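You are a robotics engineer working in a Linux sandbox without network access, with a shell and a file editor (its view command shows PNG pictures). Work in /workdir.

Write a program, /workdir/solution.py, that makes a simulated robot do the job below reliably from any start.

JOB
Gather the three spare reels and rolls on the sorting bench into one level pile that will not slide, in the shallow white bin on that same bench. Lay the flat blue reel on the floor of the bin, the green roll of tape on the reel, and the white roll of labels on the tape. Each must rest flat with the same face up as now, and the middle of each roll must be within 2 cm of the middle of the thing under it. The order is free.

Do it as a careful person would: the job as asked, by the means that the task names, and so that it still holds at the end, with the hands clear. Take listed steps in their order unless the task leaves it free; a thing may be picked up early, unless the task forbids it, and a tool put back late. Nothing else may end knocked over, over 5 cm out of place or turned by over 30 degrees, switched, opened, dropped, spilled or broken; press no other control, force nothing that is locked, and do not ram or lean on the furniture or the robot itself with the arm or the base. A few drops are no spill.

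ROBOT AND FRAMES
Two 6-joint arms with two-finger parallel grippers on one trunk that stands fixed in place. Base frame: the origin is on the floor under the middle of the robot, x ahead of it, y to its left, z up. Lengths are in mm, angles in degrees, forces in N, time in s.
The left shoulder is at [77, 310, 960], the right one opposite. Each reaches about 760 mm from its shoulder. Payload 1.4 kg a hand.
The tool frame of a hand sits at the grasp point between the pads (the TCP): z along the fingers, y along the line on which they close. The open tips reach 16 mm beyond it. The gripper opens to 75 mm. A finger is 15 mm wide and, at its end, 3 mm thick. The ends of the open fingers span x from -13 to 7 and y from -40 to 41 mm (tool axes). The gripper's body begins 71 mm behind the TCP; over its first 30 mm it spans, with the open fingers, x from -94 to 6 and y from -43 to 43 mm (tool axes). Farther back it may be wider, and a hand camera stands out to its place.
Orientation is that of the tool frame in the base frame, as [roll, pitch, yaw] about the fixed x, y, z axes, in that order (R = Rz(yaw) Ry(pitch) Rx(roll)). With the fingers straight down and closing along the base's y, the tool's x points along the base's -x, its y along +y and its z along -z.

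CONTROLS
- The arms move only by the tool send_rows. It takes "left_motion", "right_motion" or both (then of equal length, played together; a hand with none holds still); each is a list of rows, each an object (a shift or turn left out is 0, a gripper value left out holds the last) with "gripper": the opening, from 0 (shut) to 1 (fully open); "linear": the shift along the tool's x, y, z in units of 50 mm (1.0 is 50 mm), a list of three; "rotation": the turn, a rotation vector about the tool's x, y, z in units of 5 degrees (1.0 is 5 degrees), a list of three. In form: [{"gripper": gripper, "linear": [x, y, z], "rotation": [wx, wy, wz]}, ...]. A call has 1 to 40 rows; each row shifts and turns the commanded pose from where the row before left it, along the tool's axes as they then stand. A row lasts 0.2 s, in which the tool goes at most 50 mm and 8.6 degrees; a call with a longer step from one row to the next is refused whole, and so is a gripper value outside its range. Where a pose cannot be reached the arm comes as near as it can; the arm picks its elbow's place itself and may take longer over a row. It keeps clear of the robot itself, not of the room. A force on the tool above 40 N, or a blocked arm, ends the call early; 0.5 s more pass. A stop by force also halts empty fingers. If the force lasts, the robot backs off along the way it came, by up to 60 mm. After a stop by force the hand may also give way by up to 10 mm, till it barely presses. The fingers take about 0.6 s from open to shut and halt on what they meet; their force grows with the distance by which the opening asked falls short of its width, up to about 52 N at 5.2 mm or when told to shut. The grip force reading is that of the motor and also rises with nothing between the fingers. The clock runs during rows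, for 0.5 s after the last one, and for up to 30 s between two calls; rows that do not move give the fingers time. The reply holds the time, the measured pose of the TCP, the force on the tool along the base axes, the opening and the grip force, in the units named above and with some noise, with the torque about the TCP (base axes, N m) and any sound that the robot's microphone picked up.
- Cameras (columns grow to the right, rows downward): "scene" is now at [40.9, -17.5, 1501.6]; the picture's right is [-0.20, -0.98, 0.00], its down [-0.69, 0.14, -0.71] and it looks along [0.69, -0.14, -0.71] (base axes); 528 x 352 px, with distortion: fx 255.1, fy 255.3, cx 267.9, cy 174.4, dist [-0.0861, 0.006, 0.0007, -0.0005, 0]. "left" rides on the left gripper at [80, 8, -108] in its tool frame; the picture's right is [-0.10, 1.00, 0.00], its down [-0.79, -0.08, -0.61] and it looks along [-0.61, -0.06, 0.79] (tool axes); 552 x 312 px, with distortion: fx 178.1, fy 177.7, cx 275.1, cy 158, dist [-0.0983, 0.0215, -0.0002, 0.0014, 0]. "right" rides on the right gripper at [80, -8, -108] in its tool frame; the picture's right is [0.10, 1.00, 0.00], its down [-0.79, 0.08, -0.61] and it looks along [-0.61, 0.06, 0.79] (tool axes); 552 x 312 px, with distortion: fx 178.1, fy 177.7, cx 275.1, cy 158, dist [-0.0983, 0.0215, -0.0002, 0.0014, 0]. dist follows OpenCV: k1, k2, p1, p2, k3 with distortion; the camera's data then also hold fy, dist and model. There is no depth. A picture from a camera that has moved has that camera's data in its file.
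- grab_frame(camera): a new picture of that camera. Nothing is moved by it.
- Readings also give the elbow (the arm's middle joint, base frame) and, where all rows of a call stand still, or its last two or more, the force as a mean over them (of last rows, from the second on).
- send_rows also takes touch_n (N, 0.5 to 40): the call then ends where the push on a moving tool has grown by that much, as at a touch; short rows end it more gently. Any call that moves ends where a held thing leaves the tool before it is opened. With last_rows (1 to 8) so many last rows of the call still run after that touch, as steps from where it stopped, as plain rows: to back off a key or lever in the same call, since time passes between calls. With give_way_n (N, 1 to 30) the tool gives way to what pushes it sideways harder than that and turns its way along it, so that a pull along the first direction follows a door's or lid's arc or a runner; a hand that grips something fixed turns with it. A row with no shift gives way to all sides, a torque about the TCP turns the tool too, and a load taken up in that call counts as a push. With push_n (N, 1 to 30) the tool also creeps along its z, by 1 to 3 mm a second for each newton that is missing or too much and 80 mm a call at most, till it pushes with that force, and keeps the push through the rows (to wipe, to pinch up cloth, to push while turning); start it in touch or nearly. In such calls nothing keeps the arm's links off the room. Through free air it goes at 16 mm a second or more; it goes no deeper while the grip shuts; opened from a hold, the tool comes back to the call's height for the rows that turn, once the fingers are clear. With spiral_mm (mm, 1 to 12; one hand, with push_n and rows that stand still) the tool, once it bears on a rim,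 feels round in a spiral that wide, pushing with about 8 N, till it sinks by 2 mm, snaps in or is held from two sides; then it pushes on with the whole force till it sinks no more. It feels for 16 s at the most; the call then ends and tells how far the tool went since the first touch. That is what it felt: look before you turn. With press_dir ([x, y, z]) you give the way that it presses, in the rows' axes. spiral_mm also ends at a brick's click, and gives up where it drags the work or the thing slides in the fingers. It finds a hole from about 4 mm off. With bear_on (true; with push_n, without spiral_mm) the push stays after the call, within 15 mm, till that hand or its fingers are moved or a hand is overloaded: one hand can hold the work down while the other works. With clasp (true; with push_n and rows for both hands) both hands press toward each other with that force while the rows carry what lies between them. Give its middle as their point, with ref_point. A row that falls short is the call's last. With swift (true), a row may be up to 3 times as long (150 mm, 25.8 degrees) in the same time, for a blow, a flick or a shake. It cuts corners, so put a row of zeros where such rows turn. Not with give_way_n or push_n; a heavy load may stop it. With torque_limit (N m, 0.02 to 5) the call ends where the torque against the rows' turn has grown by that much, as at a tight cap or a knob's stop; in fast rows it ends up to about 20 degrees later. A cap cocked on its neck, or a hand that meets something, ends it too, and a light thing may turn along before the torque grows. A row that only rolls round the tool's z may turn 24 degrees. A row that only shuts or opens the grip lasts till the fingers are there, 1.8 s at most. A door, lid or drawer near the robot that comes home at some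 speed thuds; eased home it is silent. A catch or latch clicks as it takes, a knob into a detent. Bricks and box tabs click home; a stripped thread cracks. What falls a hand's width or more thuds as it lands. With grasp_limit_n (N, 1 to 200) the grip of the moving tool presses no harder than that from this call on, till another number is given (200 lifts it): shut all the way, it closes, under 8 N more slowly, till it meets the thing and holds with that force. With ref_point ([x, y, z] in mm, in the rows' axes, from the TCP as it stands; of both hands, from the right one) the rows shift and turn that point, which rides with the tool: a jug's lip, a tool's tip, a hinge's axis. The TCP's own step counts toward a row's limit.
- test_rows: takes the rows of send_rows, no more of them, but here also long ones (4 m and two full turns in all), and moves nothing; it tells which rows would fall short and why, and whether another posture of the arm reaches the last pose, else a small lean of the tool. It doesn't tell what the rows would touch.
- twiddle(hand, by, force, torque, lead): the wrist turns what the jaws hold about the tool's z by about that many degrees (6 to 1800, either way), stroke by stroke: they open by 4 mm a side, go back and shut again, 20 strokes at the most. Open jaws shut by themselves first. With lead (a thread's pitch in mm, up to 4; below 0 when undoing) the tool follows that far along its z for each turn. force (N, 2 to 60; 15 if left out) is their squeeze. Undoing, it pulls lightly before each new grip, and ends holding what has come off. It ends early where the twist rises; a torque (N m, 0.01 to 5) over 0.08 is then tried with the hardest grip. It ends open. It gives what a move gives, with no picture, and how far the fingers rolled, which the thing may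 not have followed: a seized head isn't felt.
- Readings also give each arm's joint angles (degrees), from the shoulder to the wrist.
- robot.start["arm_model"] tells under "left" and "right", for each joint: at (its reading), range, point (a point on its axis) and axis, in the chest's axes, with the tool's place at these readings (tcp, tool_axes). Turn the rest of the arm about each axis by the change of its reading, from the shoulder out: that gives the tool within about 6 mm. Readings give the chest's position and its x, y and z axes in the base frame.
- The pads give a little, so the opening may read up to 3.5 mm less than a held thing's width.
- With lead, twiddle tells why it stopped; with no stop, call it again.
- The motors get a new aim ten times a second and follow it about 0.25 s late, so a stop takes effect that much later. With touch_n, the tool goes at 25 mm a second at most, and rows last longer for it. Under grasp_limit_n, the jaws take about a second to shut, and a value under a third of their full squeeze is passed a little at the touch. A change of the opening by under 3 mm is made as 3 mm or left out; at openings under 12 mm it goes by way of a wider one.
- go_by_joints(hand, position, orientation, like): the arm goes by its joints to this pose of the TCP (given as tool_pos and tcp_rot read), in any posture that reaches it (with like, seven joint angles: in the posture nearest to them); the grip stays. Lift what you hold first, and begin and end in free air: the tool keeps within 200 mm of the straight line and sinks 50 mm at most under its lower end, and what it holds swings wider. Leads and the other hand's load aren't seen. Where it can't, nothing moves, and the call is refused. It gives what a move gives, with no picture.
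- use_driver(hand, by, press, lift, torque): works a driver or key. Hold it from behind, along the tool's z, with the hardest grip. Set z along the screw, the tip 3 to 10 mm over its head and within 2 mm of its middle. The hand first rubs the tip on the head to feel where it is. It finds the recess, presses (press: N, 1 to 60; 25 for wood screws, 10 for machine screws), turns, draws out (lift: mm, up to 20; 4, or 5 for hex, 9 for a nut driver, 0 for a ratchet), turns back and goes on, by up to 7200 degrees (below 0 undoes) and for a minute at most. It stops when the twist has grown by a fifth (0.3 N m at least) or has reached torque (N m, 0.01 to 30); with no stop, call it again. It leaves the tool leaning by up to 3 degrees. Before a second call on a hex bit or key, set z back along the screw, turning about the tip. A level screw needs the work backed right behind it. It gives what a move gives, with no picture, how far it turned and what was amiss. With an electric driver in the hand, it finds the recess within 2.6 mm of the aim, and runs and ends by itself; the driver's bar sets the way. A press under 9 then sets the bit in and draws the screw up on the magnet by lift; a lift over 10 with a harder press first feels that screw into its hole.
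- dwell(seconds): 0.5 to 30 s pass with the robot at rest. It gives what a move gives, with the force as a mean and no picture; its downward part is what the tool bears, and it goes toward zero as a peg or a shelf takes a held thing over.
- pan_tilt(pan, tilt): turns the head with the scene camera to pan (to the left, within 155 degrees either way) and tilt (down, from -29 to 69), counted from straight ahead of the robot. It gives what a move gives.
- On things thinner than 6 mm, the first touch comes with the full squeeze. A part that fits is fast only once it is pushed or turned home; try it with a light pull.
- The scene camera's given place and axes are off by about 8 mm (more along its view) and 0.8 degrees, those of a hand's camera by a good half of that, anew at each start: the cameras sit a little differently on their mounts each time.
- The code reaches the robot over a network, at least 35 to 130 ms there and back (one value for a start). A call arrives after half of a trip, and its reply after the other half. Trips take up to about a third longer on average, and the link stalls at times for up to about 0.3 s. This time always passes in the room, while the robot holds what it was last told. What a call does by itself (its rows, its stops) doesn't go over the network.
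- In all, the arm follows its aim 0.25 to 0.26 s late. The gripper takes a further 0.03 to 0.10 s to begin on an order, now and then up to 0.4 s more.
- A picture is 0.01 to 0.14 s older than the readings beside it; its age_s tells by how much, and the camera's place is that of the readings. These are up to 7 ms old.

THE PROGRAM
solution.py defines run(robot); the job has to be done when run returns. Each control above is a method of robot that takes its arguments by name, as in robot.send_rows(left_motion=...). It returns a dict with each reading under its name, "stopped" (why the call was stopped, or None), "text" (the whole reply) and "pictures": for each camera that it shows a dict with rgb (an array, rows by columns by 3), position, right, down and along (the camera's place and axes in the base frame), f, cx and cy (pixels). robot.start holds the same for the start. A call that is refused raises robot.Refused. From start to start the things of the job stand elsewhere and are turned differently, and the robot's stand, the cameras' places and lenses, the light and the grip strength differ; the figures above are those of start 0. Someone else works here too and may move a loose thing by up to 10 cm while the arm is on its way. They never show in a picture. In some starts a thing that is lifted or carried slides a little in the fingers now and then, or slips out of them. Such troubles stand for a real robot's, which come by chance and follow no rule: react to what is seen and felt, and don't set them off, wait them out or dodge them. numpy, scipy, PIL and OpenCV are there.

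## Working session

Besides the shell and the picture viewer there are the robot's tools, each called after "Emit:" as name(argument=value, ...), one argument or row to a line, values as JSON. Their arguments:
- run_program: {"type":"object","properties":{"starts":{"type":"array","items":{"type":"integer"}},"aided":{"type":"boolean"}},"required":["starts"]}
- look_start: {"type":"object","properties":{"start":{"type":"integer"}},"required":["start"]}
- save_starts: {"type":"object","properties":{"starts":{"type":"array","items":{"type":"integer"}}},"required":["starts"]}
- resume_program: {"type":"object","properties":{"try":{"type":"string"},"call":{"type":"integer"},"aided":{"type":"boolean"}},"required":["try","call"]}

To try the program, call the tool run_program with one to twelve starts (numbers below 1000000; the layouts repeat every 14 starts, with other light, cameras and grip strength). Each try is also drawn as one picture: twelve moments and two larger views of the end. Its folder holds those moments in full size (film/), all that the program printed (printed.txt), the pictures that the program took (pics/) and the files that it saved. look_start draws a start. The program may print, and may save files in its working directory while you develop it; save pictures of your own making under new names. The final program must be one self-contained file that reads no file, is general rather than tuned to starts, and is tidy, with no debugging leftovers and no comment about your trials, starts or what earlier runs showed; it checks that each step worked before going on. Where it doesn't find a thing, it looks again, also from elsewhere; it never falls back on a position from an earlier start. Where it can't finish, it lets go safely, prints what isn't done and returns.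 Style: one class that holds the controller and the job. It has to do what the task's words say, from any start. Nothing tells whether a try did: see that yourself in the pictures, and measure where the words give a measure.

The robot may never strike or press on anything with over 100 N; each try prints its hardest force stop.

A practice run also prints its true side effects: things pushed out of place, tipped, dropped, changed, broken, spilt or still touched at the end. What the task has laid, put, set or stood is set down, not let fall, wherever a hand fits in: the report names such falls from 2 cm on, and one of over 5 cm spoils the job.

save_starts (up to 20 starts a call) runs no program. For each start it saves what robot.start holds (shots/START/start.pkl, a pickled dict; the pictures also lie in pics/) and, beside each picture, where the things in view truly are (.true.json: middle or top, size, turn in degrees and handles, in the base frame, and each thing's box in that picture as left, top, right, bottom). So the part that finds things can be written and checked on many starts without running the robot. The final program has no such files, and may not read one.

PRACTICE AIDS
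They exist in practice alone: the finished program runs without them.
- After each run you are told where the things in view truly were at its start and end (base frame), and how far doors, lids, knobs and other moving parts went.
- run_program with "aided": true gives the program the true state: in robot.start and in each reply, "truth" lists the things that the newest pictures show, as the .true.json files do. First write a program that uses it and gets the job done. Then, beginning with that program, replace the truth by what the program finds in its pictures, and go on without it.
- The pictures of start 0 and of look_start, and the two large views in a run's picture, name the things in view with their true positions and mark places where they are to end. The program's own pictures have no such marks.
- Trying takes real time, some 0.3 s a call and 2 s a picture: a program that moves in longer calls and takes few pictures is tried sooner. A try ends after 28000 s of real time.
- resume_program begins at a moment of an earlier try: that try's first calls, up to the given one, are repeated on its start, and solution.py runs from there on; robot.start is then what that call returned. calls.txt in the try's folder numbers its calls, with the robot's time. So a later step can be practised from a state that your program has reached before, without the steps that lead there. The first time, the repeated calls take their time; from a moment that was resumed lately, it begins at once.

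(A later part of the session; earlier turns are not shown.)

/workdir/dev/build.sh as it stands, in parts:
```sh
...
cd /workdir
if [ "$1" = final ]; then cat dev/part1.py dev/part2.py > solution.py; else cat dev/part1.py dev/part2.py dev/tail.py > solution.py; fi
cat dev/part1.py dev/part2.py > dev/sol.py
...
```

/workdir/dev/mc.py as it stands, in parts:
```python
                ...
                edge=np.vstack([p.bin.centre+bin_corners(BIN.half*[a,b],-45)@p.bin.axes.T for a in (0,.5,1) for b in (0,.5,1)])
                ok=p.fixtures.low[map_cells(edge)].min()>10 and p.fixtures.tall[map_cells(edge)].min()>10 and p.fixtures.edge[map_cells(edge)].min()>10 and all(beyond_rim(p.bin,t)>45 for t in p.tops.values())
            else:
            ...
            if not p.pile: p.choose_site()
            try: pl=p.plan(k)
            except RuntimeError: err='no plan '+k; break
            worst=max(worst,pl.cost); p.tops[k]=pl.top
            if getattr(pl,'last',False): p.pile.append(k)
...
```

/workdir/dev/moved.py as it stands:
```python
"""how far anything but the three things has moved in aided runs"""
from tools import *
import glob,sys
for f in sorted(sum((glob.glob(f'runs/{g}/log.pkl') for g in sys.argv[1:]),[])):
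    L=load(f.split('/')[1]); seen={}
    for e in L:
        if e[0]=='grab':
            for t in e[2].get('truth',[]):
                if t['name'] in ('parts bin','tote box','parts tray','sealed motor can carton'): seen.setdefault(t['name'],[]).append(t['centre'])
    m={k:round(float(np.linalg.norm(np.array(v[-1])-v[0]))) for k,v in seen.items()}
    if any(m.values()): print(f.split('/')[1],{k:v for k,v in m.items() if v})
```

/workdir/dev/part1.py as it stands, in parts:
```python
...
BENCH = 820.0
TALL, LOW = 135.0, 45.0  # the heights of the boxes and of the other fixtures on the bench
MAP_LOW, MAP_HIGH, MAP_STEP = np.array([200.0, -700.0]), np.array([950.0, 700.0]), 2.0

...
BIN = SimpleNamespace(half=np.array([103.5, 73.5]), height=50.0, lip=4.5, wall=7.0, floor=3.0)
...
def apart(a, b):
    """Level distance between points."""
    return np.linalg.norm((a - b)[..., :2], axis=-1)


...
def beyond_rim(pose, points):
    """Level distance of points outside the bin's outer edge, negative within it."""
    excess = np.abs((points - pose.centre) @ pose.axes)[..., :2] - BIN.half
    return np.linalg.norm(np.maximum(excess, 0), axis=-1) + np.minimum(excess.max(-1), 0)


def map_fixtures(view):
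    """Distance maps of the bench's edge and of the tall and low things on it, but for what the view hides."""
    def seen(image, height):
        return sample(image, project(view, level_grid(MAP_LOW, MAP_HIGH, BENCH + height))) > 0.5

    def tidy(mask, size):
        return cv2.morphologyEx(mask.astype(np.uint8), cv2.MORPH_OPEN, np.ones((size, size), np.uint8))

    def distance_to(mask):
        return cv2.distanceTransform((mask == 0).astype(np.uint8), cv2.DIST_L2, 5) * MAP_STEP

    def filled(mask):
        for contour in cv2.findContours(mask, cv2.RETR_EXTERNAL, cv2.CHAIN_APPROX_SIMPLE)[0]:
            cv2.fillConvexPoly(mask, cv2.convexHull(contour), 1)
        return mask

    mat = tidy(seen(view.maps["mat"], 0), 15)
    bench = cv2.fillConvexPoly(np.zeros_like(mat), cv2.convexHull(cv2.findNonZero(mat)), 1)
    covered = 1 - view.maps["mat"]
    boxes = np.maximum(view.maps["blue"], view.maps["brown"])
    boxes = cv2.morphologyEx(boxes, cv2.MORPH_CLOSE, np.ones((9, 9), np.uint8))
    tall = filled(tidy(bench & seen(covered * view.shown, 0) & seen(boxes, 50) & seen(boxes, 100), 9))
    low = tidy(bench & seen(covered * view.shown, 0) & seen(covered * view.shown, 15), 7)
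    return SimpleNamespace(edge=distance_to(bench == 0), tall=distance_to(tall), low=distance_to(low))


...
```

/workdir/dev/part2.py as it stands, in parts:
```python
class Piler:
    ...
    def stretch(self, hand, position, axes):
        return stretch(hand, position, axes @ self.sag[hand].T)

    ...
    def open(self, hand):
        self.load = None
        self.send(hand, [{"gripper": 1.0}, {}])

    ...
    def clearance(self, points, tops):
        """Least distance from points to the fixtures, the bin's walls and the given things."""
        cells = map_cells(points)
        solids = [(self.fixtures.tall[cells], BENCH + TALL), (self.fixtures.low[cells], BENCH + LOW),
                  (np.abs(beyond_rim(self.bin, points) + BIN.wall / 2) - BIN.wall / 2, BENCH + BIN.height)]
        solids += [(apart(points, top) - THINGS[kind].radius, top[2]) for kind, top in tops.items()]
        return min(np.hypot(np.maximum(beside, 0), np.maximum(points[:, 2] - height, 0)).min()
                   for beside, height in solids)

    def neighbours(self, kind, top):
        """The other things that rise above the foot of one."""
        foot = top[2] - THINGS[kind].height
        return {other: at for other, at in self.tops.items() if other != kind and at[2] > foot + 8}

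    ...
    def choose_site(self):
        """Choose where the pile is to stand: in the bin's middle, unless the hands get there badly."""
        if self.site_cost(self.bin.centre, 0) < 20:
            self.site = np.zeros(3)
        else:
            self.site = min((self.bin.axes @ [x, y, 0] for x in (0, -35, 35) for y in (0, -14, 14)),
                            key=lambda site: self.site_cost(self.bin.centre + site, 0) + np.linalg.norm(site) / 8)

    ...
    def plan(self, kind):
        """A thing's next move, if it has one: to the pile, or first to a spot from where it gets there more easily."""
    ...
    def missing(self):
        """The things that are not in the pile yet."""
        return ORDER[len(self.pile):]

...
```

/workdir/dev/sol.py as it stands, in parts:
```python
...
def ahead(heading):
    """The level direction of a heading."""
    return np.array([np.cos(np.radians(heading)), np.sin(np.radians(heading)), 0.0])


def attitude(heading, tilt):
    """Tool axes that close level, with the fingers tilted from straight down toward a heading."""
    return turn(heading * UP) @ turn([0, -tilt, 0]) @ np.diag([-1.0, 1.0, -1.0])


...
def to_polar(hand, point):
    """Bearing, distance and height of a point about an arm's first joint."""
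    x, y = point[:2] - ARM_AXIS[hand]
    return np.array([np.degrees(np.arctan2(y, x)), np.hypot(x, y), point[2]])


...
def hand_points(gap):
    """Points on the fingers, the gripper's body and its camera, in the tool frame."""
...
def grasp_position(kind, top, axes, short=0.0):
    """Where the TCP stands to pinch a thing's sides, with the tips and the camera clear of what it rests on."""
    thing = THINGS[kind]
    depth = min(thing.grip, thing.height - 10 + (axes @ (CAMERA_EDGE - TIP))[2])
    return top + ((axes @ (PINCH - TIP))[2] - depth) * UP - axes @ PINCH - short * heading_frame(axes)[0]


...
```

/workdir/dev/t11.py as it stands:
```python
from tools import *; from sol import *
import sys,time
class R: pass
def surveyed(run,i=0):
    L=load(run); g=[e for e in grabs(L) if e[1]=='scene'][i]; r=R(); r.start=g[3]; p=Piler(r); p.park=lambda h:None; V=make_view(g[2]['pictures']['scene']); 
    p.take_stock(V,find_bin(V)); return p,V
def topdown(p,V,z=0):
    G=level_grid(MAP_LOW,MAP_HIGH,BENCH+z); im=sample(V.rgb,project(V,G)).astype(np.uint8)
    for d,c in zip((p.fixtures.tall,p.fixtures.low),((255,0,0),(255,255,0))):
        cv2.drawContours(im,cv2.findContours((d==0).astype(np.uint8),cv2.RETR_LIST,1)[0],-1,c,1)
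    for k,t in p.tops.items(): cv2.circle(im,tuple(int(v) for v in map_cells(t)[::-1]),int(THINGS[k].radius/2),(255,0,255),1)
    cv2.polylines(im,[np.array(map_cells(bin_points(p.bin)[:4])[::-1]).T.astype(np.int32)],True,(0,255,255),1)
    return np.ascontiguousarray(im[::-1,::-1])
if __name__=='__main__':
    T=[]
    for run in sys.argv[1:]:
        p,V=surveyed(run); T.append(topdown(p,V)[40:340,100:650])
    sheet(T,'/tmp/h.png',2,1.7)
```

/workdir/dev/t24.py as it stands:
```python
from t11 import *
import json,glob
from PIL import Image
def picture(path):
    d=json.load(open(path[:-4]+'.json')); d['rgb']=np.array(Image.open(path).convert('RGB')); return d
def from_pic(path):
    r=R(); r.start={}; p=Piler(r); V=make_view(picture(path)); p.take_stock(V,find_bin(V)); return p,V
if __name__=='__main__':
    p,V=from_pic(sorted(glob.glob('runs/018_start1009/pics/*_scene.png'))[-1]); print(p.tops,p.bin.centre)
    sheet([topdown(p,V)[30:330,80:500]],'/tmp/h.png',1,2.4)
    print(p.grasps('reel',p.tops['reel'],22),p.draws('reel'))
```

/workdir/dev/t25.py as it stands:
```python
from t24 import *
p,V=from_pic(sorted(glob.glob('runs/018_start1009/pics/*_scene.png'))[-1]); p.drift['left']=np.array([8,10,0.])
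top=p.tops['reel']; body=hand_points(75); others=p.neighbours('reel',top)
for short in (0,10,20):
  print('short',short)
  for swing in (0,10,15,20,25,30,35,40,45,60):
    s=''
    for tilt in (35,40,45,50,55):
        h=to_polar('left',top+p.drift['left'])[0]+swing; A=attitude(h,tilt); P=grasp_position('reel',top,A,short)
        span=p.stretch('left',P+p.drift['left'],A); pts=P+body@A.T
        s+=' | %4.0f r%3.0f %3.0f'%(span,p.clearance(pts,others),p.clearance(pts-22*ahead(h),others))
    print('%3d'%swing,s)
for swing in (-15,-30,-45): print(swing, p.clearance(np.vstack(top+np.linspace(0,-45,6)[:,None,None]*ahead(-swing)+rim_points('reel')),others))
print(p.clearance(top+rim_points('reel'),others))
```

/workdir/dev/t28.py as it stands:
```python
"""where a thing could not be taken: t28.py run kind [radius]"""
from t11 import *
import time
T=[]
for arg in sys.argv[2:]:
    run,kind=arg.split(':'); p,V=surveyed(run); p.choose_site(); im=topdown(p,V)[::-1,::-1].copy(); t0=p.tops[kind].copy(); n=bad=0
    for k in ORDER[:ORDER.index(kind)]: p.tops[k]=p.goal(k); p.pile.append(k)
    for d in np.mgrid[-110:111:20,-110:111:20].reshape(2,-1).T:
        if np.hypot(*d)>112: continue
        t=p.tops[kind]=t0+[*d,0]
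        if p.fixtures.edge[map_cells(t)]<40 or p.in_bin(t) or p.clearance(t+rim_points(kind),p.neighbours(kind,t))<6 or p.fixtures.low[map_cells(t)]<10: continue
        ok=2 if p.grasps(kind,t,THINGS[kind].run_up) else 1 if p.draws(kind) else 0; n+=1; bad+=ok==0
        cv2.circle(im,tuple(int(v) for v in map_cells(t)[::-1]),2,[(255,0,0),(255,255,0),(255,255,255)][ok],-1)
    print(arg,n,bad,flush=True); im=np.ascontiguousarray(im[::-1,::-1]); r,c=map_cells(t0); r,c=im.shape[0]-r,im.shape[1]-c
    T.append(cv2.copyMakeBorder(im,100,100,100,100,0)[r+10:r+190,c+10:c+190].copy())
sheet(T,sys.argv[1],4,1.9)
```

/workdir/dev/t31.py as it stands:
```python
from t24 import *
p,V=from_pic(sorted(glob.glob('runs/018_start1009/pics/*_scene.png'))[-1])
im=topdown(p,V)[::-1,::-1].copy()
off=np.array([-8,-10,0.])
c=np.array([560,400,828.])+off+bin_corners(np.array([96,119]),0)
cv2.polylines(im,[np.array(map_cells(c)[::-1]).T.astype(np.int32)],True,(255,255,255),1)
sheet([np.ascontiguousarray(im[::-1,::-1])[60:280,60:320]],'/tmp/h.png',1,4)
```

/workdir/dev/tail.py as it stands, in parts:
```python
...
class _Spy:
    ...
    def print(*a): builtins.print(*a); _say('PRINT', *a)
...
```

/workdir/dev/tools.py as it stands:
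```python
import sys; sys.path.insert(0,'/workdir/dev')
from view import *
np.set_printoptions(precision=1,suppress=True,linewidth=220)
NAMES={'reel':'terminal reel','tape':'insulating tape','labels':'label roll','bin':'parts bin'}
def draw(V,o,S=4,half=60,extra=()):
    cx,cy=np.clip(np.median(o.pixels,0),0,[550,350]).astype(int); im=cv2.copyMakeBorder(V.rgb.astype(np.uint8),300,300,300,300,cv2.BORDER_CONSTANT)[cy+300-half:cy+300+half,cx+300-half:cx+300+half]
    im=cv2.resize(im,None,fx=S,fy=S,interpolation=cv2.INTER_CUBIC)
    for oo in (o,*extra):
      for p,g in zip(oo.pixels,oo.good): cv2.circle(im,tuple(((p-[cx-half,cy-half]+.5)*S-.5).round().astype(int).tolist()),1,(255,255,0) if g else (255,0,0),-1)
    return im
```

```bash
cd /workdir; cat > dev/t33.py <<'E'
from t11 import *
import glob
runs={}
for d in sorted(glob.glob('runs/01[0-36]_*')): runs[int(d.split('start')[1])%14]=d.split('/')[1]
for lay,run in sorted(runs.items()):
    p,V=surveyed(run); s=''; t0=time.time()
    for step in range(8):
        if not p.missing(): break
        k=p.missing()[0]
        if not p.pile: p.choose_site()
        pl=p.plan(k)
        if not pl: s+=' NONE'; break
        s+=' | %s %s t%d h%.0f s%d c%.1f'%(k,pl.hand[0],pl.tilt,pl.take,pl.short,pl.cost); p.tops[k]=pl.top
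        if getattr(pl,'last',False): p.pile.append(k)
    print(lay,s,'%.1fs'%(time.time()-t0))
E
python3 dev/t33.py > /tmp/before.txt; python3 - <<'E'
s=open('dev/part1.py').read()
s=s.replace("""TALL, LOW = 135.0, 45.0  # the heights of the boxes and of the other fixtures on the bench
""","""TALL = 135.0  # the height of the boxes on the bench
LAYERS = (0.0, 20.0, 28.0, 36.0, 45.0)  # the heights between which the lower fixtures are mapped
""")
s=s.replace('''    """Distance maps of the bench's edge and of the tall and low things on it, but for what the view hides."""
''','''    """Distance maps of the bench's edge and of the tall and low things on it, but for what the view hides.

    A low thing ends, at the latest, at the height where the mat shows behind it.
    """
''')
s=s.replace('''    return SimpleNamespace(edge=distance_to(bench == 0), tall=distance_to(tall), low=distance_to(low))
''','''    layers = [(distance_to(low & seen(covered, foot)) - BLUR, top) for foot, top in zip(LAYERS, LAYERS[1:])]
    return SimpleNamespace(edge=distance_to(bench == 0), tall=[(distance_to(tall), TALL)], low=layers)
''')
s=s.replace("""MAP_LOW, MAP_HIGH, MAP_STEP =""","""BLUR = 3.0  # how much of a dark thing's border looks like mat to the head
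MAP_LOW, MAP_HIGH, MAP_STEP =""")
open('dev/part1.py','w').write(s)
s=open('dev/part2.py').read()
old=s[s.index("        solids = [(self.fixtures.tall[cells]"):s.index("        solids += [(apart(points, top)")]
s=s.replace(old,'''        solids = [(distance[cells], BENCH + height) for distance, height in self.fixtures.tall + self.fixtures.low]
        solids += [(np.abs(beyond_rim(self.bin, points) + BIN.wall / 2) - BIN.wall / 2, BENCH + BIN.height)]
''')
open('dev/part2.py','w').write(s)
E
sed -i 's/p.fixtures.low\[map_cells/p.fixtures.low[0][0][map_cells/g; s/p.fixtures.tall\[map_cells/p.fixtures.tall[0][0][map_cells/g' dev/mc.py dev/t28.py
sed -i 's/zip((p.fixtures.tall,p.fixtures.low),((255,0,0),(255,255,0)))/zip([d for d,_ in p.fixtures.tall+p.fixtures.low],((255,0,0),(255,255,0),(255,160,0),(0,200,255),(255,255,255)))/; s/(d==0).astype/(d<=0).astype/' dev/t11.py
python3 - <<'E'
s=open('/workdir/dev/mc.py').read()
s=s.replace("""            try: pl=p.plan(k)
            except RuntimeError: err='no plan '+k; break
""","""            pl=p.plan(k)
            if not pl: err='no plan '+k; break
""")
open('/workdir/dev/mc.py','w').write(s)
E
dev/build.sh; python3 dev/t33.py > /tmp/after.txt; paste -d'\n' /tmp/before.txt /tmp/after.txt; python3 dev/t25.py | head -12; python3 dev/t31.py
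```

```text
0  | reel l t25 h40 s0 c18.1 | reel r t40 h48 s0 c7.8 | tape r t40 h39 s0 c7.1 | labels r t40 h3 s0 c8.1 0.7s
0  | reel l t30 h40 s0 c19.4 | reel r t40 h48 s0 c7.8 | tape r t40 h39 s0 c7.1 | labels r t40 h3 s0 c8.1 0.7s
1  | reel l t50 h-8 s0 c22.0 | reel r t20 h51 s0 c4.7 | tape l t30 h-15 s0 c4.0 | labels r t30 h0 s0 c5.0 0.5s
1  | reel l t50 h-8 s0 c22.0 | reel r t20 h51 s0 c4.7 | tape l t30 h-15 s0 c4.0 | labels r t30 h0 s0 c5.0 0.6s
2  | reel l t25 h-13 s0 c11.3 | reel r t20 h45 s0 c3.5 | tape r t35 h58 s0 c6.5 | labels r t30 h2 s0 c4.4 0.7s
2  | reel l t25 h-13 s0 c11.3 | reel r t20 h45 s0 c3.5 | tape r t35 h58 s0 c6.5 | labels r t30 h2 s0 c4.4 0.8s
3  | reel r t20 h35 s0 c1.8 | tape r t20 h27 s0 c2.3 | labels r t25 h-16 s0 c2.8 0.1s
3  | reel r t20 h35 s0 c1.8 | tape r t20 h27 s0 c2.3 | labels r t25 h-16 s0 c2.8 0.2s
4  | reel l t30 h-19 s0 c7.3 | tape l t30 h-5 s0 c4.3 | labels r t35 h-13 s0 c5.8 0.2s
4  | reel l t30 h-19 s0 c7.3 | tape l t30 h-5 s0 c4.3 | labels r t35 h-13 s0 c5.8 0.2s
5  | reel l t25 h-21 s0 c3.0 | tape l t25 h-6 s0 c2.8 | labels r t15 h6 s0 c1.0 0.2s
5  | reel l t25 h-21 s0 c3.0 | tape l t25 h-6 s0 c2.8 | labels r t15 h6 s0 c1.0 0.2s
6  | reel l t30 h-12 s0 c4.8 | tape l t30 h-9 s0 c4.0 | labels r t25 h-76 s0 c20.0 0.4s
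6  | reel l t30 h-12 s0 c4.8 | tape l t30 h-9 s0 c4.0 | labels r t25 h-76 s0 c20.0 0.4s
7  | reel l t35 h-15 s0 c18.8 | reel r t30 h45 s0 c8.6 | tape r t15 h29 s0 c2.0 | labels r t20 h6 s0 c1.8 0.7s
7  | reel l t35 h-15 s0 c18.8 | reel r t30 h45 s0 c8.6 | tape r t15 h29 s0 c2.0 | labels r t20 h6 s0 c1.8 0.7s
8  | reel l t35 h-39 s0 c6.9 | tape l t30 h-20 s0 c4.0 | labels r t20 h28 s0 c2.8 0.2s
8  | reel l t35 h-39 s0 c6.9 | tape l t30 h-20 s0 c4.0 | labels r t20 h28 s0 c2.8 0.2s
9  | reel l t15 h-21 s0 c7.3 | reel r t20 h45 s0 c1.8 | tape r t20 h5 s0 c3.2 | labels r t15 h21 s0 c1.4 0.5s
9  | reel l t15 h-21 s0 c7.3 | reel r t20 h45 s0 c1.8 | tape r t20 h5 s0 c3.2 | labels r t15 h21 s0 c1.4 0.5s
10  | reel l t15 h-7 s0 c1.2 | tape l t15 h-10 s0 c1.0 | labels r t25 h8 s0 c3.3 0.2s
10  | reel l t15 h-7 s0 c1.2 | tape l t15 h-10 s0 c1.0 | labels r t25 h8 s0 c3.3 0.2s
11  | reel l t35 h-21 s0 c12.8 | tape r t15 h61 s0 c1.2 | labels r t40 h-47 s0 c13.7 1.2s
11  | reel l t35 h-21 s0 c12.8 | tape r t15 h61 s0 c1.2 | labels r t40 h-47 s0 c13.7 1.2s
12  | reel l t35 h-14 s0 c7.1 | tape l t30 h-19 s0 c4.6 | labels r t15 h-7 s0 c1.0 0.2s
12  | reel l t35 h-14 s0 c7.1 | tape l t30 h-19 s0 c4.6 | labels r t15 h-7 s0 c1.0 0.2s
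13  | reel l t20 h-11 s0 c23.0 | reel r t45 h45 s0 c16.9 | tape r t45 h30 s0 c9.6 | labels r t50 h-33 s0 c12.4 2.9s
13  | reel l t20 h-11 s0 c23.0 | reel r t45 h45 s0 c16.9 | tape r t45 h30 s0 c9.6 | labels r t50 h-33 s0 c12.4 2.9s
short 0
  0  |  inf r  7   7 |  516 r  0   0 |  495 r  0   0 |  476 r  0   0 |  458 r  0   0
 10  |  inf r 15  12 |  inf r 13   8 |  498 r 13   4 |  478 r 13   0 |  461 r 13   1
 15  |  inf r 25   9 |  inf r 20   6 |  500 r 15   3 |  481 r 11   0 |  465 r 12   1
 20  |  inf r 23   6 |  inf r 18   4 |  504 r 15   3 |  486 r  9   0 |  469 r 10   1
 25  |  inf r 20   8 |  inf r 15   5 |  510 r 12   3 |  492 r  9   0 |  476 r  7   1
 30  |  inf r 20   6 |  inf r 15   3 |  516 r 10   1 |  499 r  8   0 |  483 r  7   0
 35  |  inf r 17   4 |  inf r 14   2 |  inf r 11   1 |  507 r  8   1 |  492 r  7   3
 40  |  inf r 17   7 |  inf r 14   6 |  inf r  9   7 |  516 r  7   6 |  502 r  6   9
 45  |  inf r 15  10 |  inf r 13  10 |  inf r 11  10 |  inf r  9  10 |  514 r 10  10
 60  |  inf r 16  17 |  inf r 15  18 |  inf r 14  18 |  inf r 14  18 |  inf r 17  19
short 10
```

```bash
cd /workdir; cat > dev/t34.py <<'E'
from t24 import *
p,V=from_pic(sorted(glob.glob('runs/018_start1009/pics/*_scene.png'))[-1]); p.drift['left']=np.array([8,10,0.])
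top=p.tops['reel']; body=hand_points(75); others=p.neighbours('reel',top)
for swing in (5,10,15,20):
  for tilt in (45,50,55):
    h=to_polar('left',top+p.drift['left'])[0]+swing; A=attitude(h,tilt); P=grasp_position('reel',top,A,0); s=''
    for ru in (0,11,22):
        pts=P+body@A.T-ru*ahead(h); d=np.array([p.clearance(q[None],others) for q in pts]); i=d.argmin()
        s+=' | ru%d r%.0f %s z%.0f'%(ru,d[i],body[i],pts[i,2]-820)
    print(swing,tilt,'span %.0f'%p.stretch('left',P+p.drift['left'],A),s)
print(p.plan('reel'))
E
python3 dev/t34.py
```

```text
5 45 span 496  | ru0 r1 [  90.   20. -100.] z28 | ru11 r1 [  90.   20. -100.] z28 | ru22 r1 [  90.   20. -100.] z28
5 50 span 476  | ru0 r1 [  70.   20. -114.] z40 | ru11 r1 [  70.   20. -114.] z40 | ru22 r1 [  70.   20. -114.] z40
5 55 span 459  | ru0 r1 [  70.   20. -114.] z34 | ru11 r1 [  70.   20. -114.] z34 | ru22 r1 [  70.   20. -114.] z34
10 45 span 498  | ru0 r13 [  90.   20. -100.] z28 | ru11 r12 [  7.   56.5 -45. ] z48 | ru22 r4 [  7.   56.5 -45. ] z48
10 50 span 478  | ru0 r13 [  7.   62.5 -65. ] z57 | ru11 r8 [  7.   56.5 -45. ] z44 | ru22 r0 [  7.   56.5 -45. ] z44
10 55 span 461  | ru0 r13 [  70.   20. -114.] z34 | ru11 r6 [  7.   56.5 -45. ] z46 | ru22 r1 [  7.   56.5 -45. ] z46
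15 45 span 500  | ru0 r15 [  7.   56.5 -45. ] z48 | ru11 r7 [  7.   56.5 -45. ] z48 | ru22 r3 [  7.   56.5 -45. ] z48
15 50 span 481  | ru0 r11 [  7.   56.5 -45. ] z44 | ru11 r5 [  7.   56.5 -45. ] z44 | ru22 r0 [  7.   56.5 -45. ] z44
15 55 span 465  | ru0 r12 [  7.   56.5 -45. ] z46 | ru11 r2 [  7.   56.5 -45. ] z46 | ru22 r1 [  7.   50.5 -26. ] z36
20 45 span 504  | ru0 r15 [  7.   56.5 -45. ] z48 | ru11 r5 [  7.   56.5 -45. ] z48 | ru22 r3 [  7.   56.5 -45. ] z48
20 50 span 486  | ru0 r9 [  7.   56.5 -45. ] z44 | ru11 r3 [  7.   56.5 -45. ] z44 | ru22 r0 [  7.   56.5 -45. ] z44
20 55 span 469  | ru0 r10 [  7.   56.5 -45. ] z46 | ru11 r2 [  7.   56.5 -45. ] z46 | ru22 r1 [  7.   50.5 -26. ] z36
namespace(cost=np.float64(15.869649075402773), hand='left', tilt=55, take=np.float64(37.01850304954705), short=6, top=array([662. , 177.9, 842. ]))
```

View /tmp/h.png

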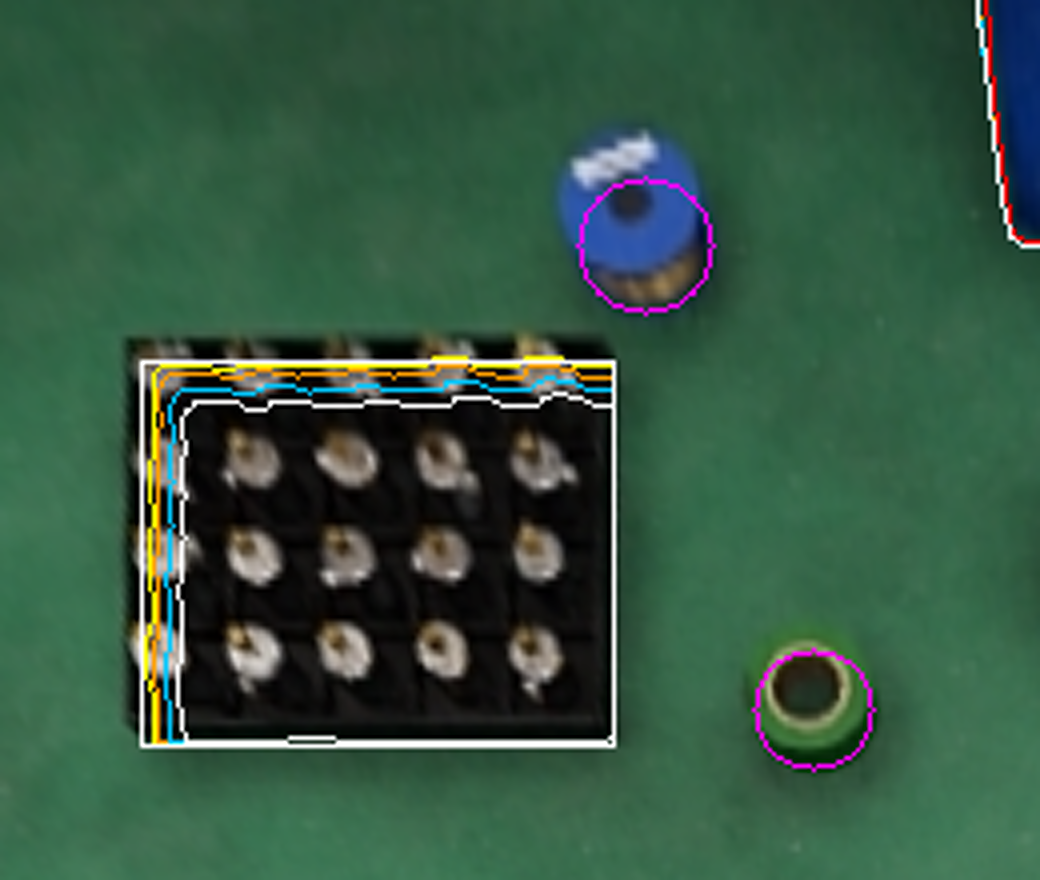

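Emit:
resume_program(
  try="018_start1009",
  call=39,
  aided=true,
)

```text
start 1009: the program ran to its end; ended at 218 s after 146 calls; force stops 0; side effects: none; picture: runs/022_start1009/film.png
truly, at the start (base frame, mm): terminal reel middle [739.0, 194.0, 831.0], turned 111.0 degrees; parts bin middle [510.0, -44.0, 845.0], turned 14.0 degrees; insulating tape middle [480.0, 179.0, 829.0], turned 87.0 degrees; label roll middle [637.0, -314.0, 842.0], turned -129.0 degrees; pinion motor middle [492.0, 493.0, 841.0], turned 64.0 degrees; pinion motor middle [488.0, 446.0, 841.0], turned 158.0 degrees; pinion motor middle [492.0, 402.0, 841.0], turned 57.0 degrees; pinion motor middle [493.0, 354.0, 841.0], turned 27.0 degrees; pinion motor middle [539.0, 490.0, 841.0], turned -58.0 degrees; pinion motor middle [538.0, 446.0, 841.0], turned 46.0 degrees; pinion motor middle [488.0, 309.0, 841.0], turned 166.0 degrees; pinion motor middle [536.0, 401.0, 841.0], turned 131.0 degrees; pinion motor middle [537.0, 355.0, 841.0], turned 96.0 degrees; parts tray middle [560.0, 400.0, 828.0], turned -90.0 degrees; pinion motor middle [582.0, 491.0, 841.0], turned -145.0 degrees; pinion motor middle [583.0, 448.0, 841.0], turned 117.0 degrees
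truly, at the end (base frame, mm): terminal reel middle [506.0, -47.0, 835.0], turned 29.0 degrees; parts bin middle [509.0, -44.0, 845.0], turned 14.0 degrees; insulating tape middle [508.0, -50.0, 855.0], turned 65.0 degrees; label roll middle [507.0, -48.0, 887.0], turned -99.0 degrees; pinion motor middle [492.0, 493.0, 841.0], turned 64.0 degrees; pinion motor middle [488.0, 446.0, 841.0], turned 158.0 degrees; pinion motor middle [492.0, 402.0, 841.0], turned 57.0 degrees
The pile is in the white bin.
time 217.9 pics 34 calls 146
```

```bash
cd /workdir; python3 dev/moved.py '022_*'; grep -E "^(draw|carry)" runs/022_start1009/trace.txt | cut -c1-150; (timeout 560 python3 dev/mc.py 11 12 > /tmp/mc11.txt 2>&1 &) ; timeout 560 python3 dev/mc.py 12 12; sleep 15; cat /tmp/mc11.txt
```

```text
022_start1009 {'parts bin': 1}
draw reel {cost=25.3 hand=left tilt=55 take=32.7 short=3 top=[661.8 178.  842. ]} [722.5 273.9 832.3]
carry reel {cost=22.5 hand=left tilt=40 take=8.5 short=0 put=-81.2 top=[504.3 -51.1 845. ] last=True} [682.5 228.6 830.9]
carry tape {cost=5.4 hand=left tilt=35 take=-15.3 short=0 put=-37.3 top=[501.5 -56.6 864. ] last=True} [482.4 184.1 829.9]
carry labels {cost=4.1 hand=right tilt=30 take=-1.4 short=0 put=28.7 top=[504.5 -57.7 909. ] last=True} [ 638.1 -314.2  860.8]
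0 n 12 fail 0 worst [19, 20, 25]
1 n 12 fail 0 worst [25, 26, 27]
2 n 12 fail 0 worst [15, 15, 18]
3 n 12 fail 0 worst [4, 6, 11]
4 n 12 fail 0 worst [11, 13, 15]
5 n 12 fail 0 worst [7, 7, 30]
6 n 12 fail 0 worst [20, 20, 21]
7 n 12 fail 0 worst [19, 19, 22]
8 n 12 fail 0 worst [9, 21, 22]
9 n 12 fail 0 worst [11, 12, 13]
10 n 12 fail 0 worst [4, 5, 10]
11 n 12 fail 0 worst [18, 18, 20]
12 n 12 fail 0 worst [16, 16, 24]
13 n 12 fail 0 worst [25, 26, 27]
0 n 12 fail 0 worst [19, 20, 29]
   1 reel [819.3 217.9] orig [725.8 201.9] no plan reel
1 n 12 fail 1 worst [25, 28, 30]
2 n 12 fail 0 worst [14, 17, 21]
3 n 12 fail 0 worst [3, 3, 4]
4 n 12 fail 0 worst [11, 11, 15]
5 n 12 fail 0 worst [8, 17, 30]
6 n 12 fail 0 worst [20, 20, 20]
7 n 12 fail 0 worst [22, 22, 23]
8 n 12 fail 0 worst [7, 7, 17]
9 n 12 fail 0 worst [9, 9, 12]
10 n 12 fail 0 worst [7, 7, 10]
11 n 12 fail 0 worst [17, 17, 18]
12 n 12 fail 0 worst [8, 8, 12]
13 n 12 fail 0 worst [27, 31, 37]
```

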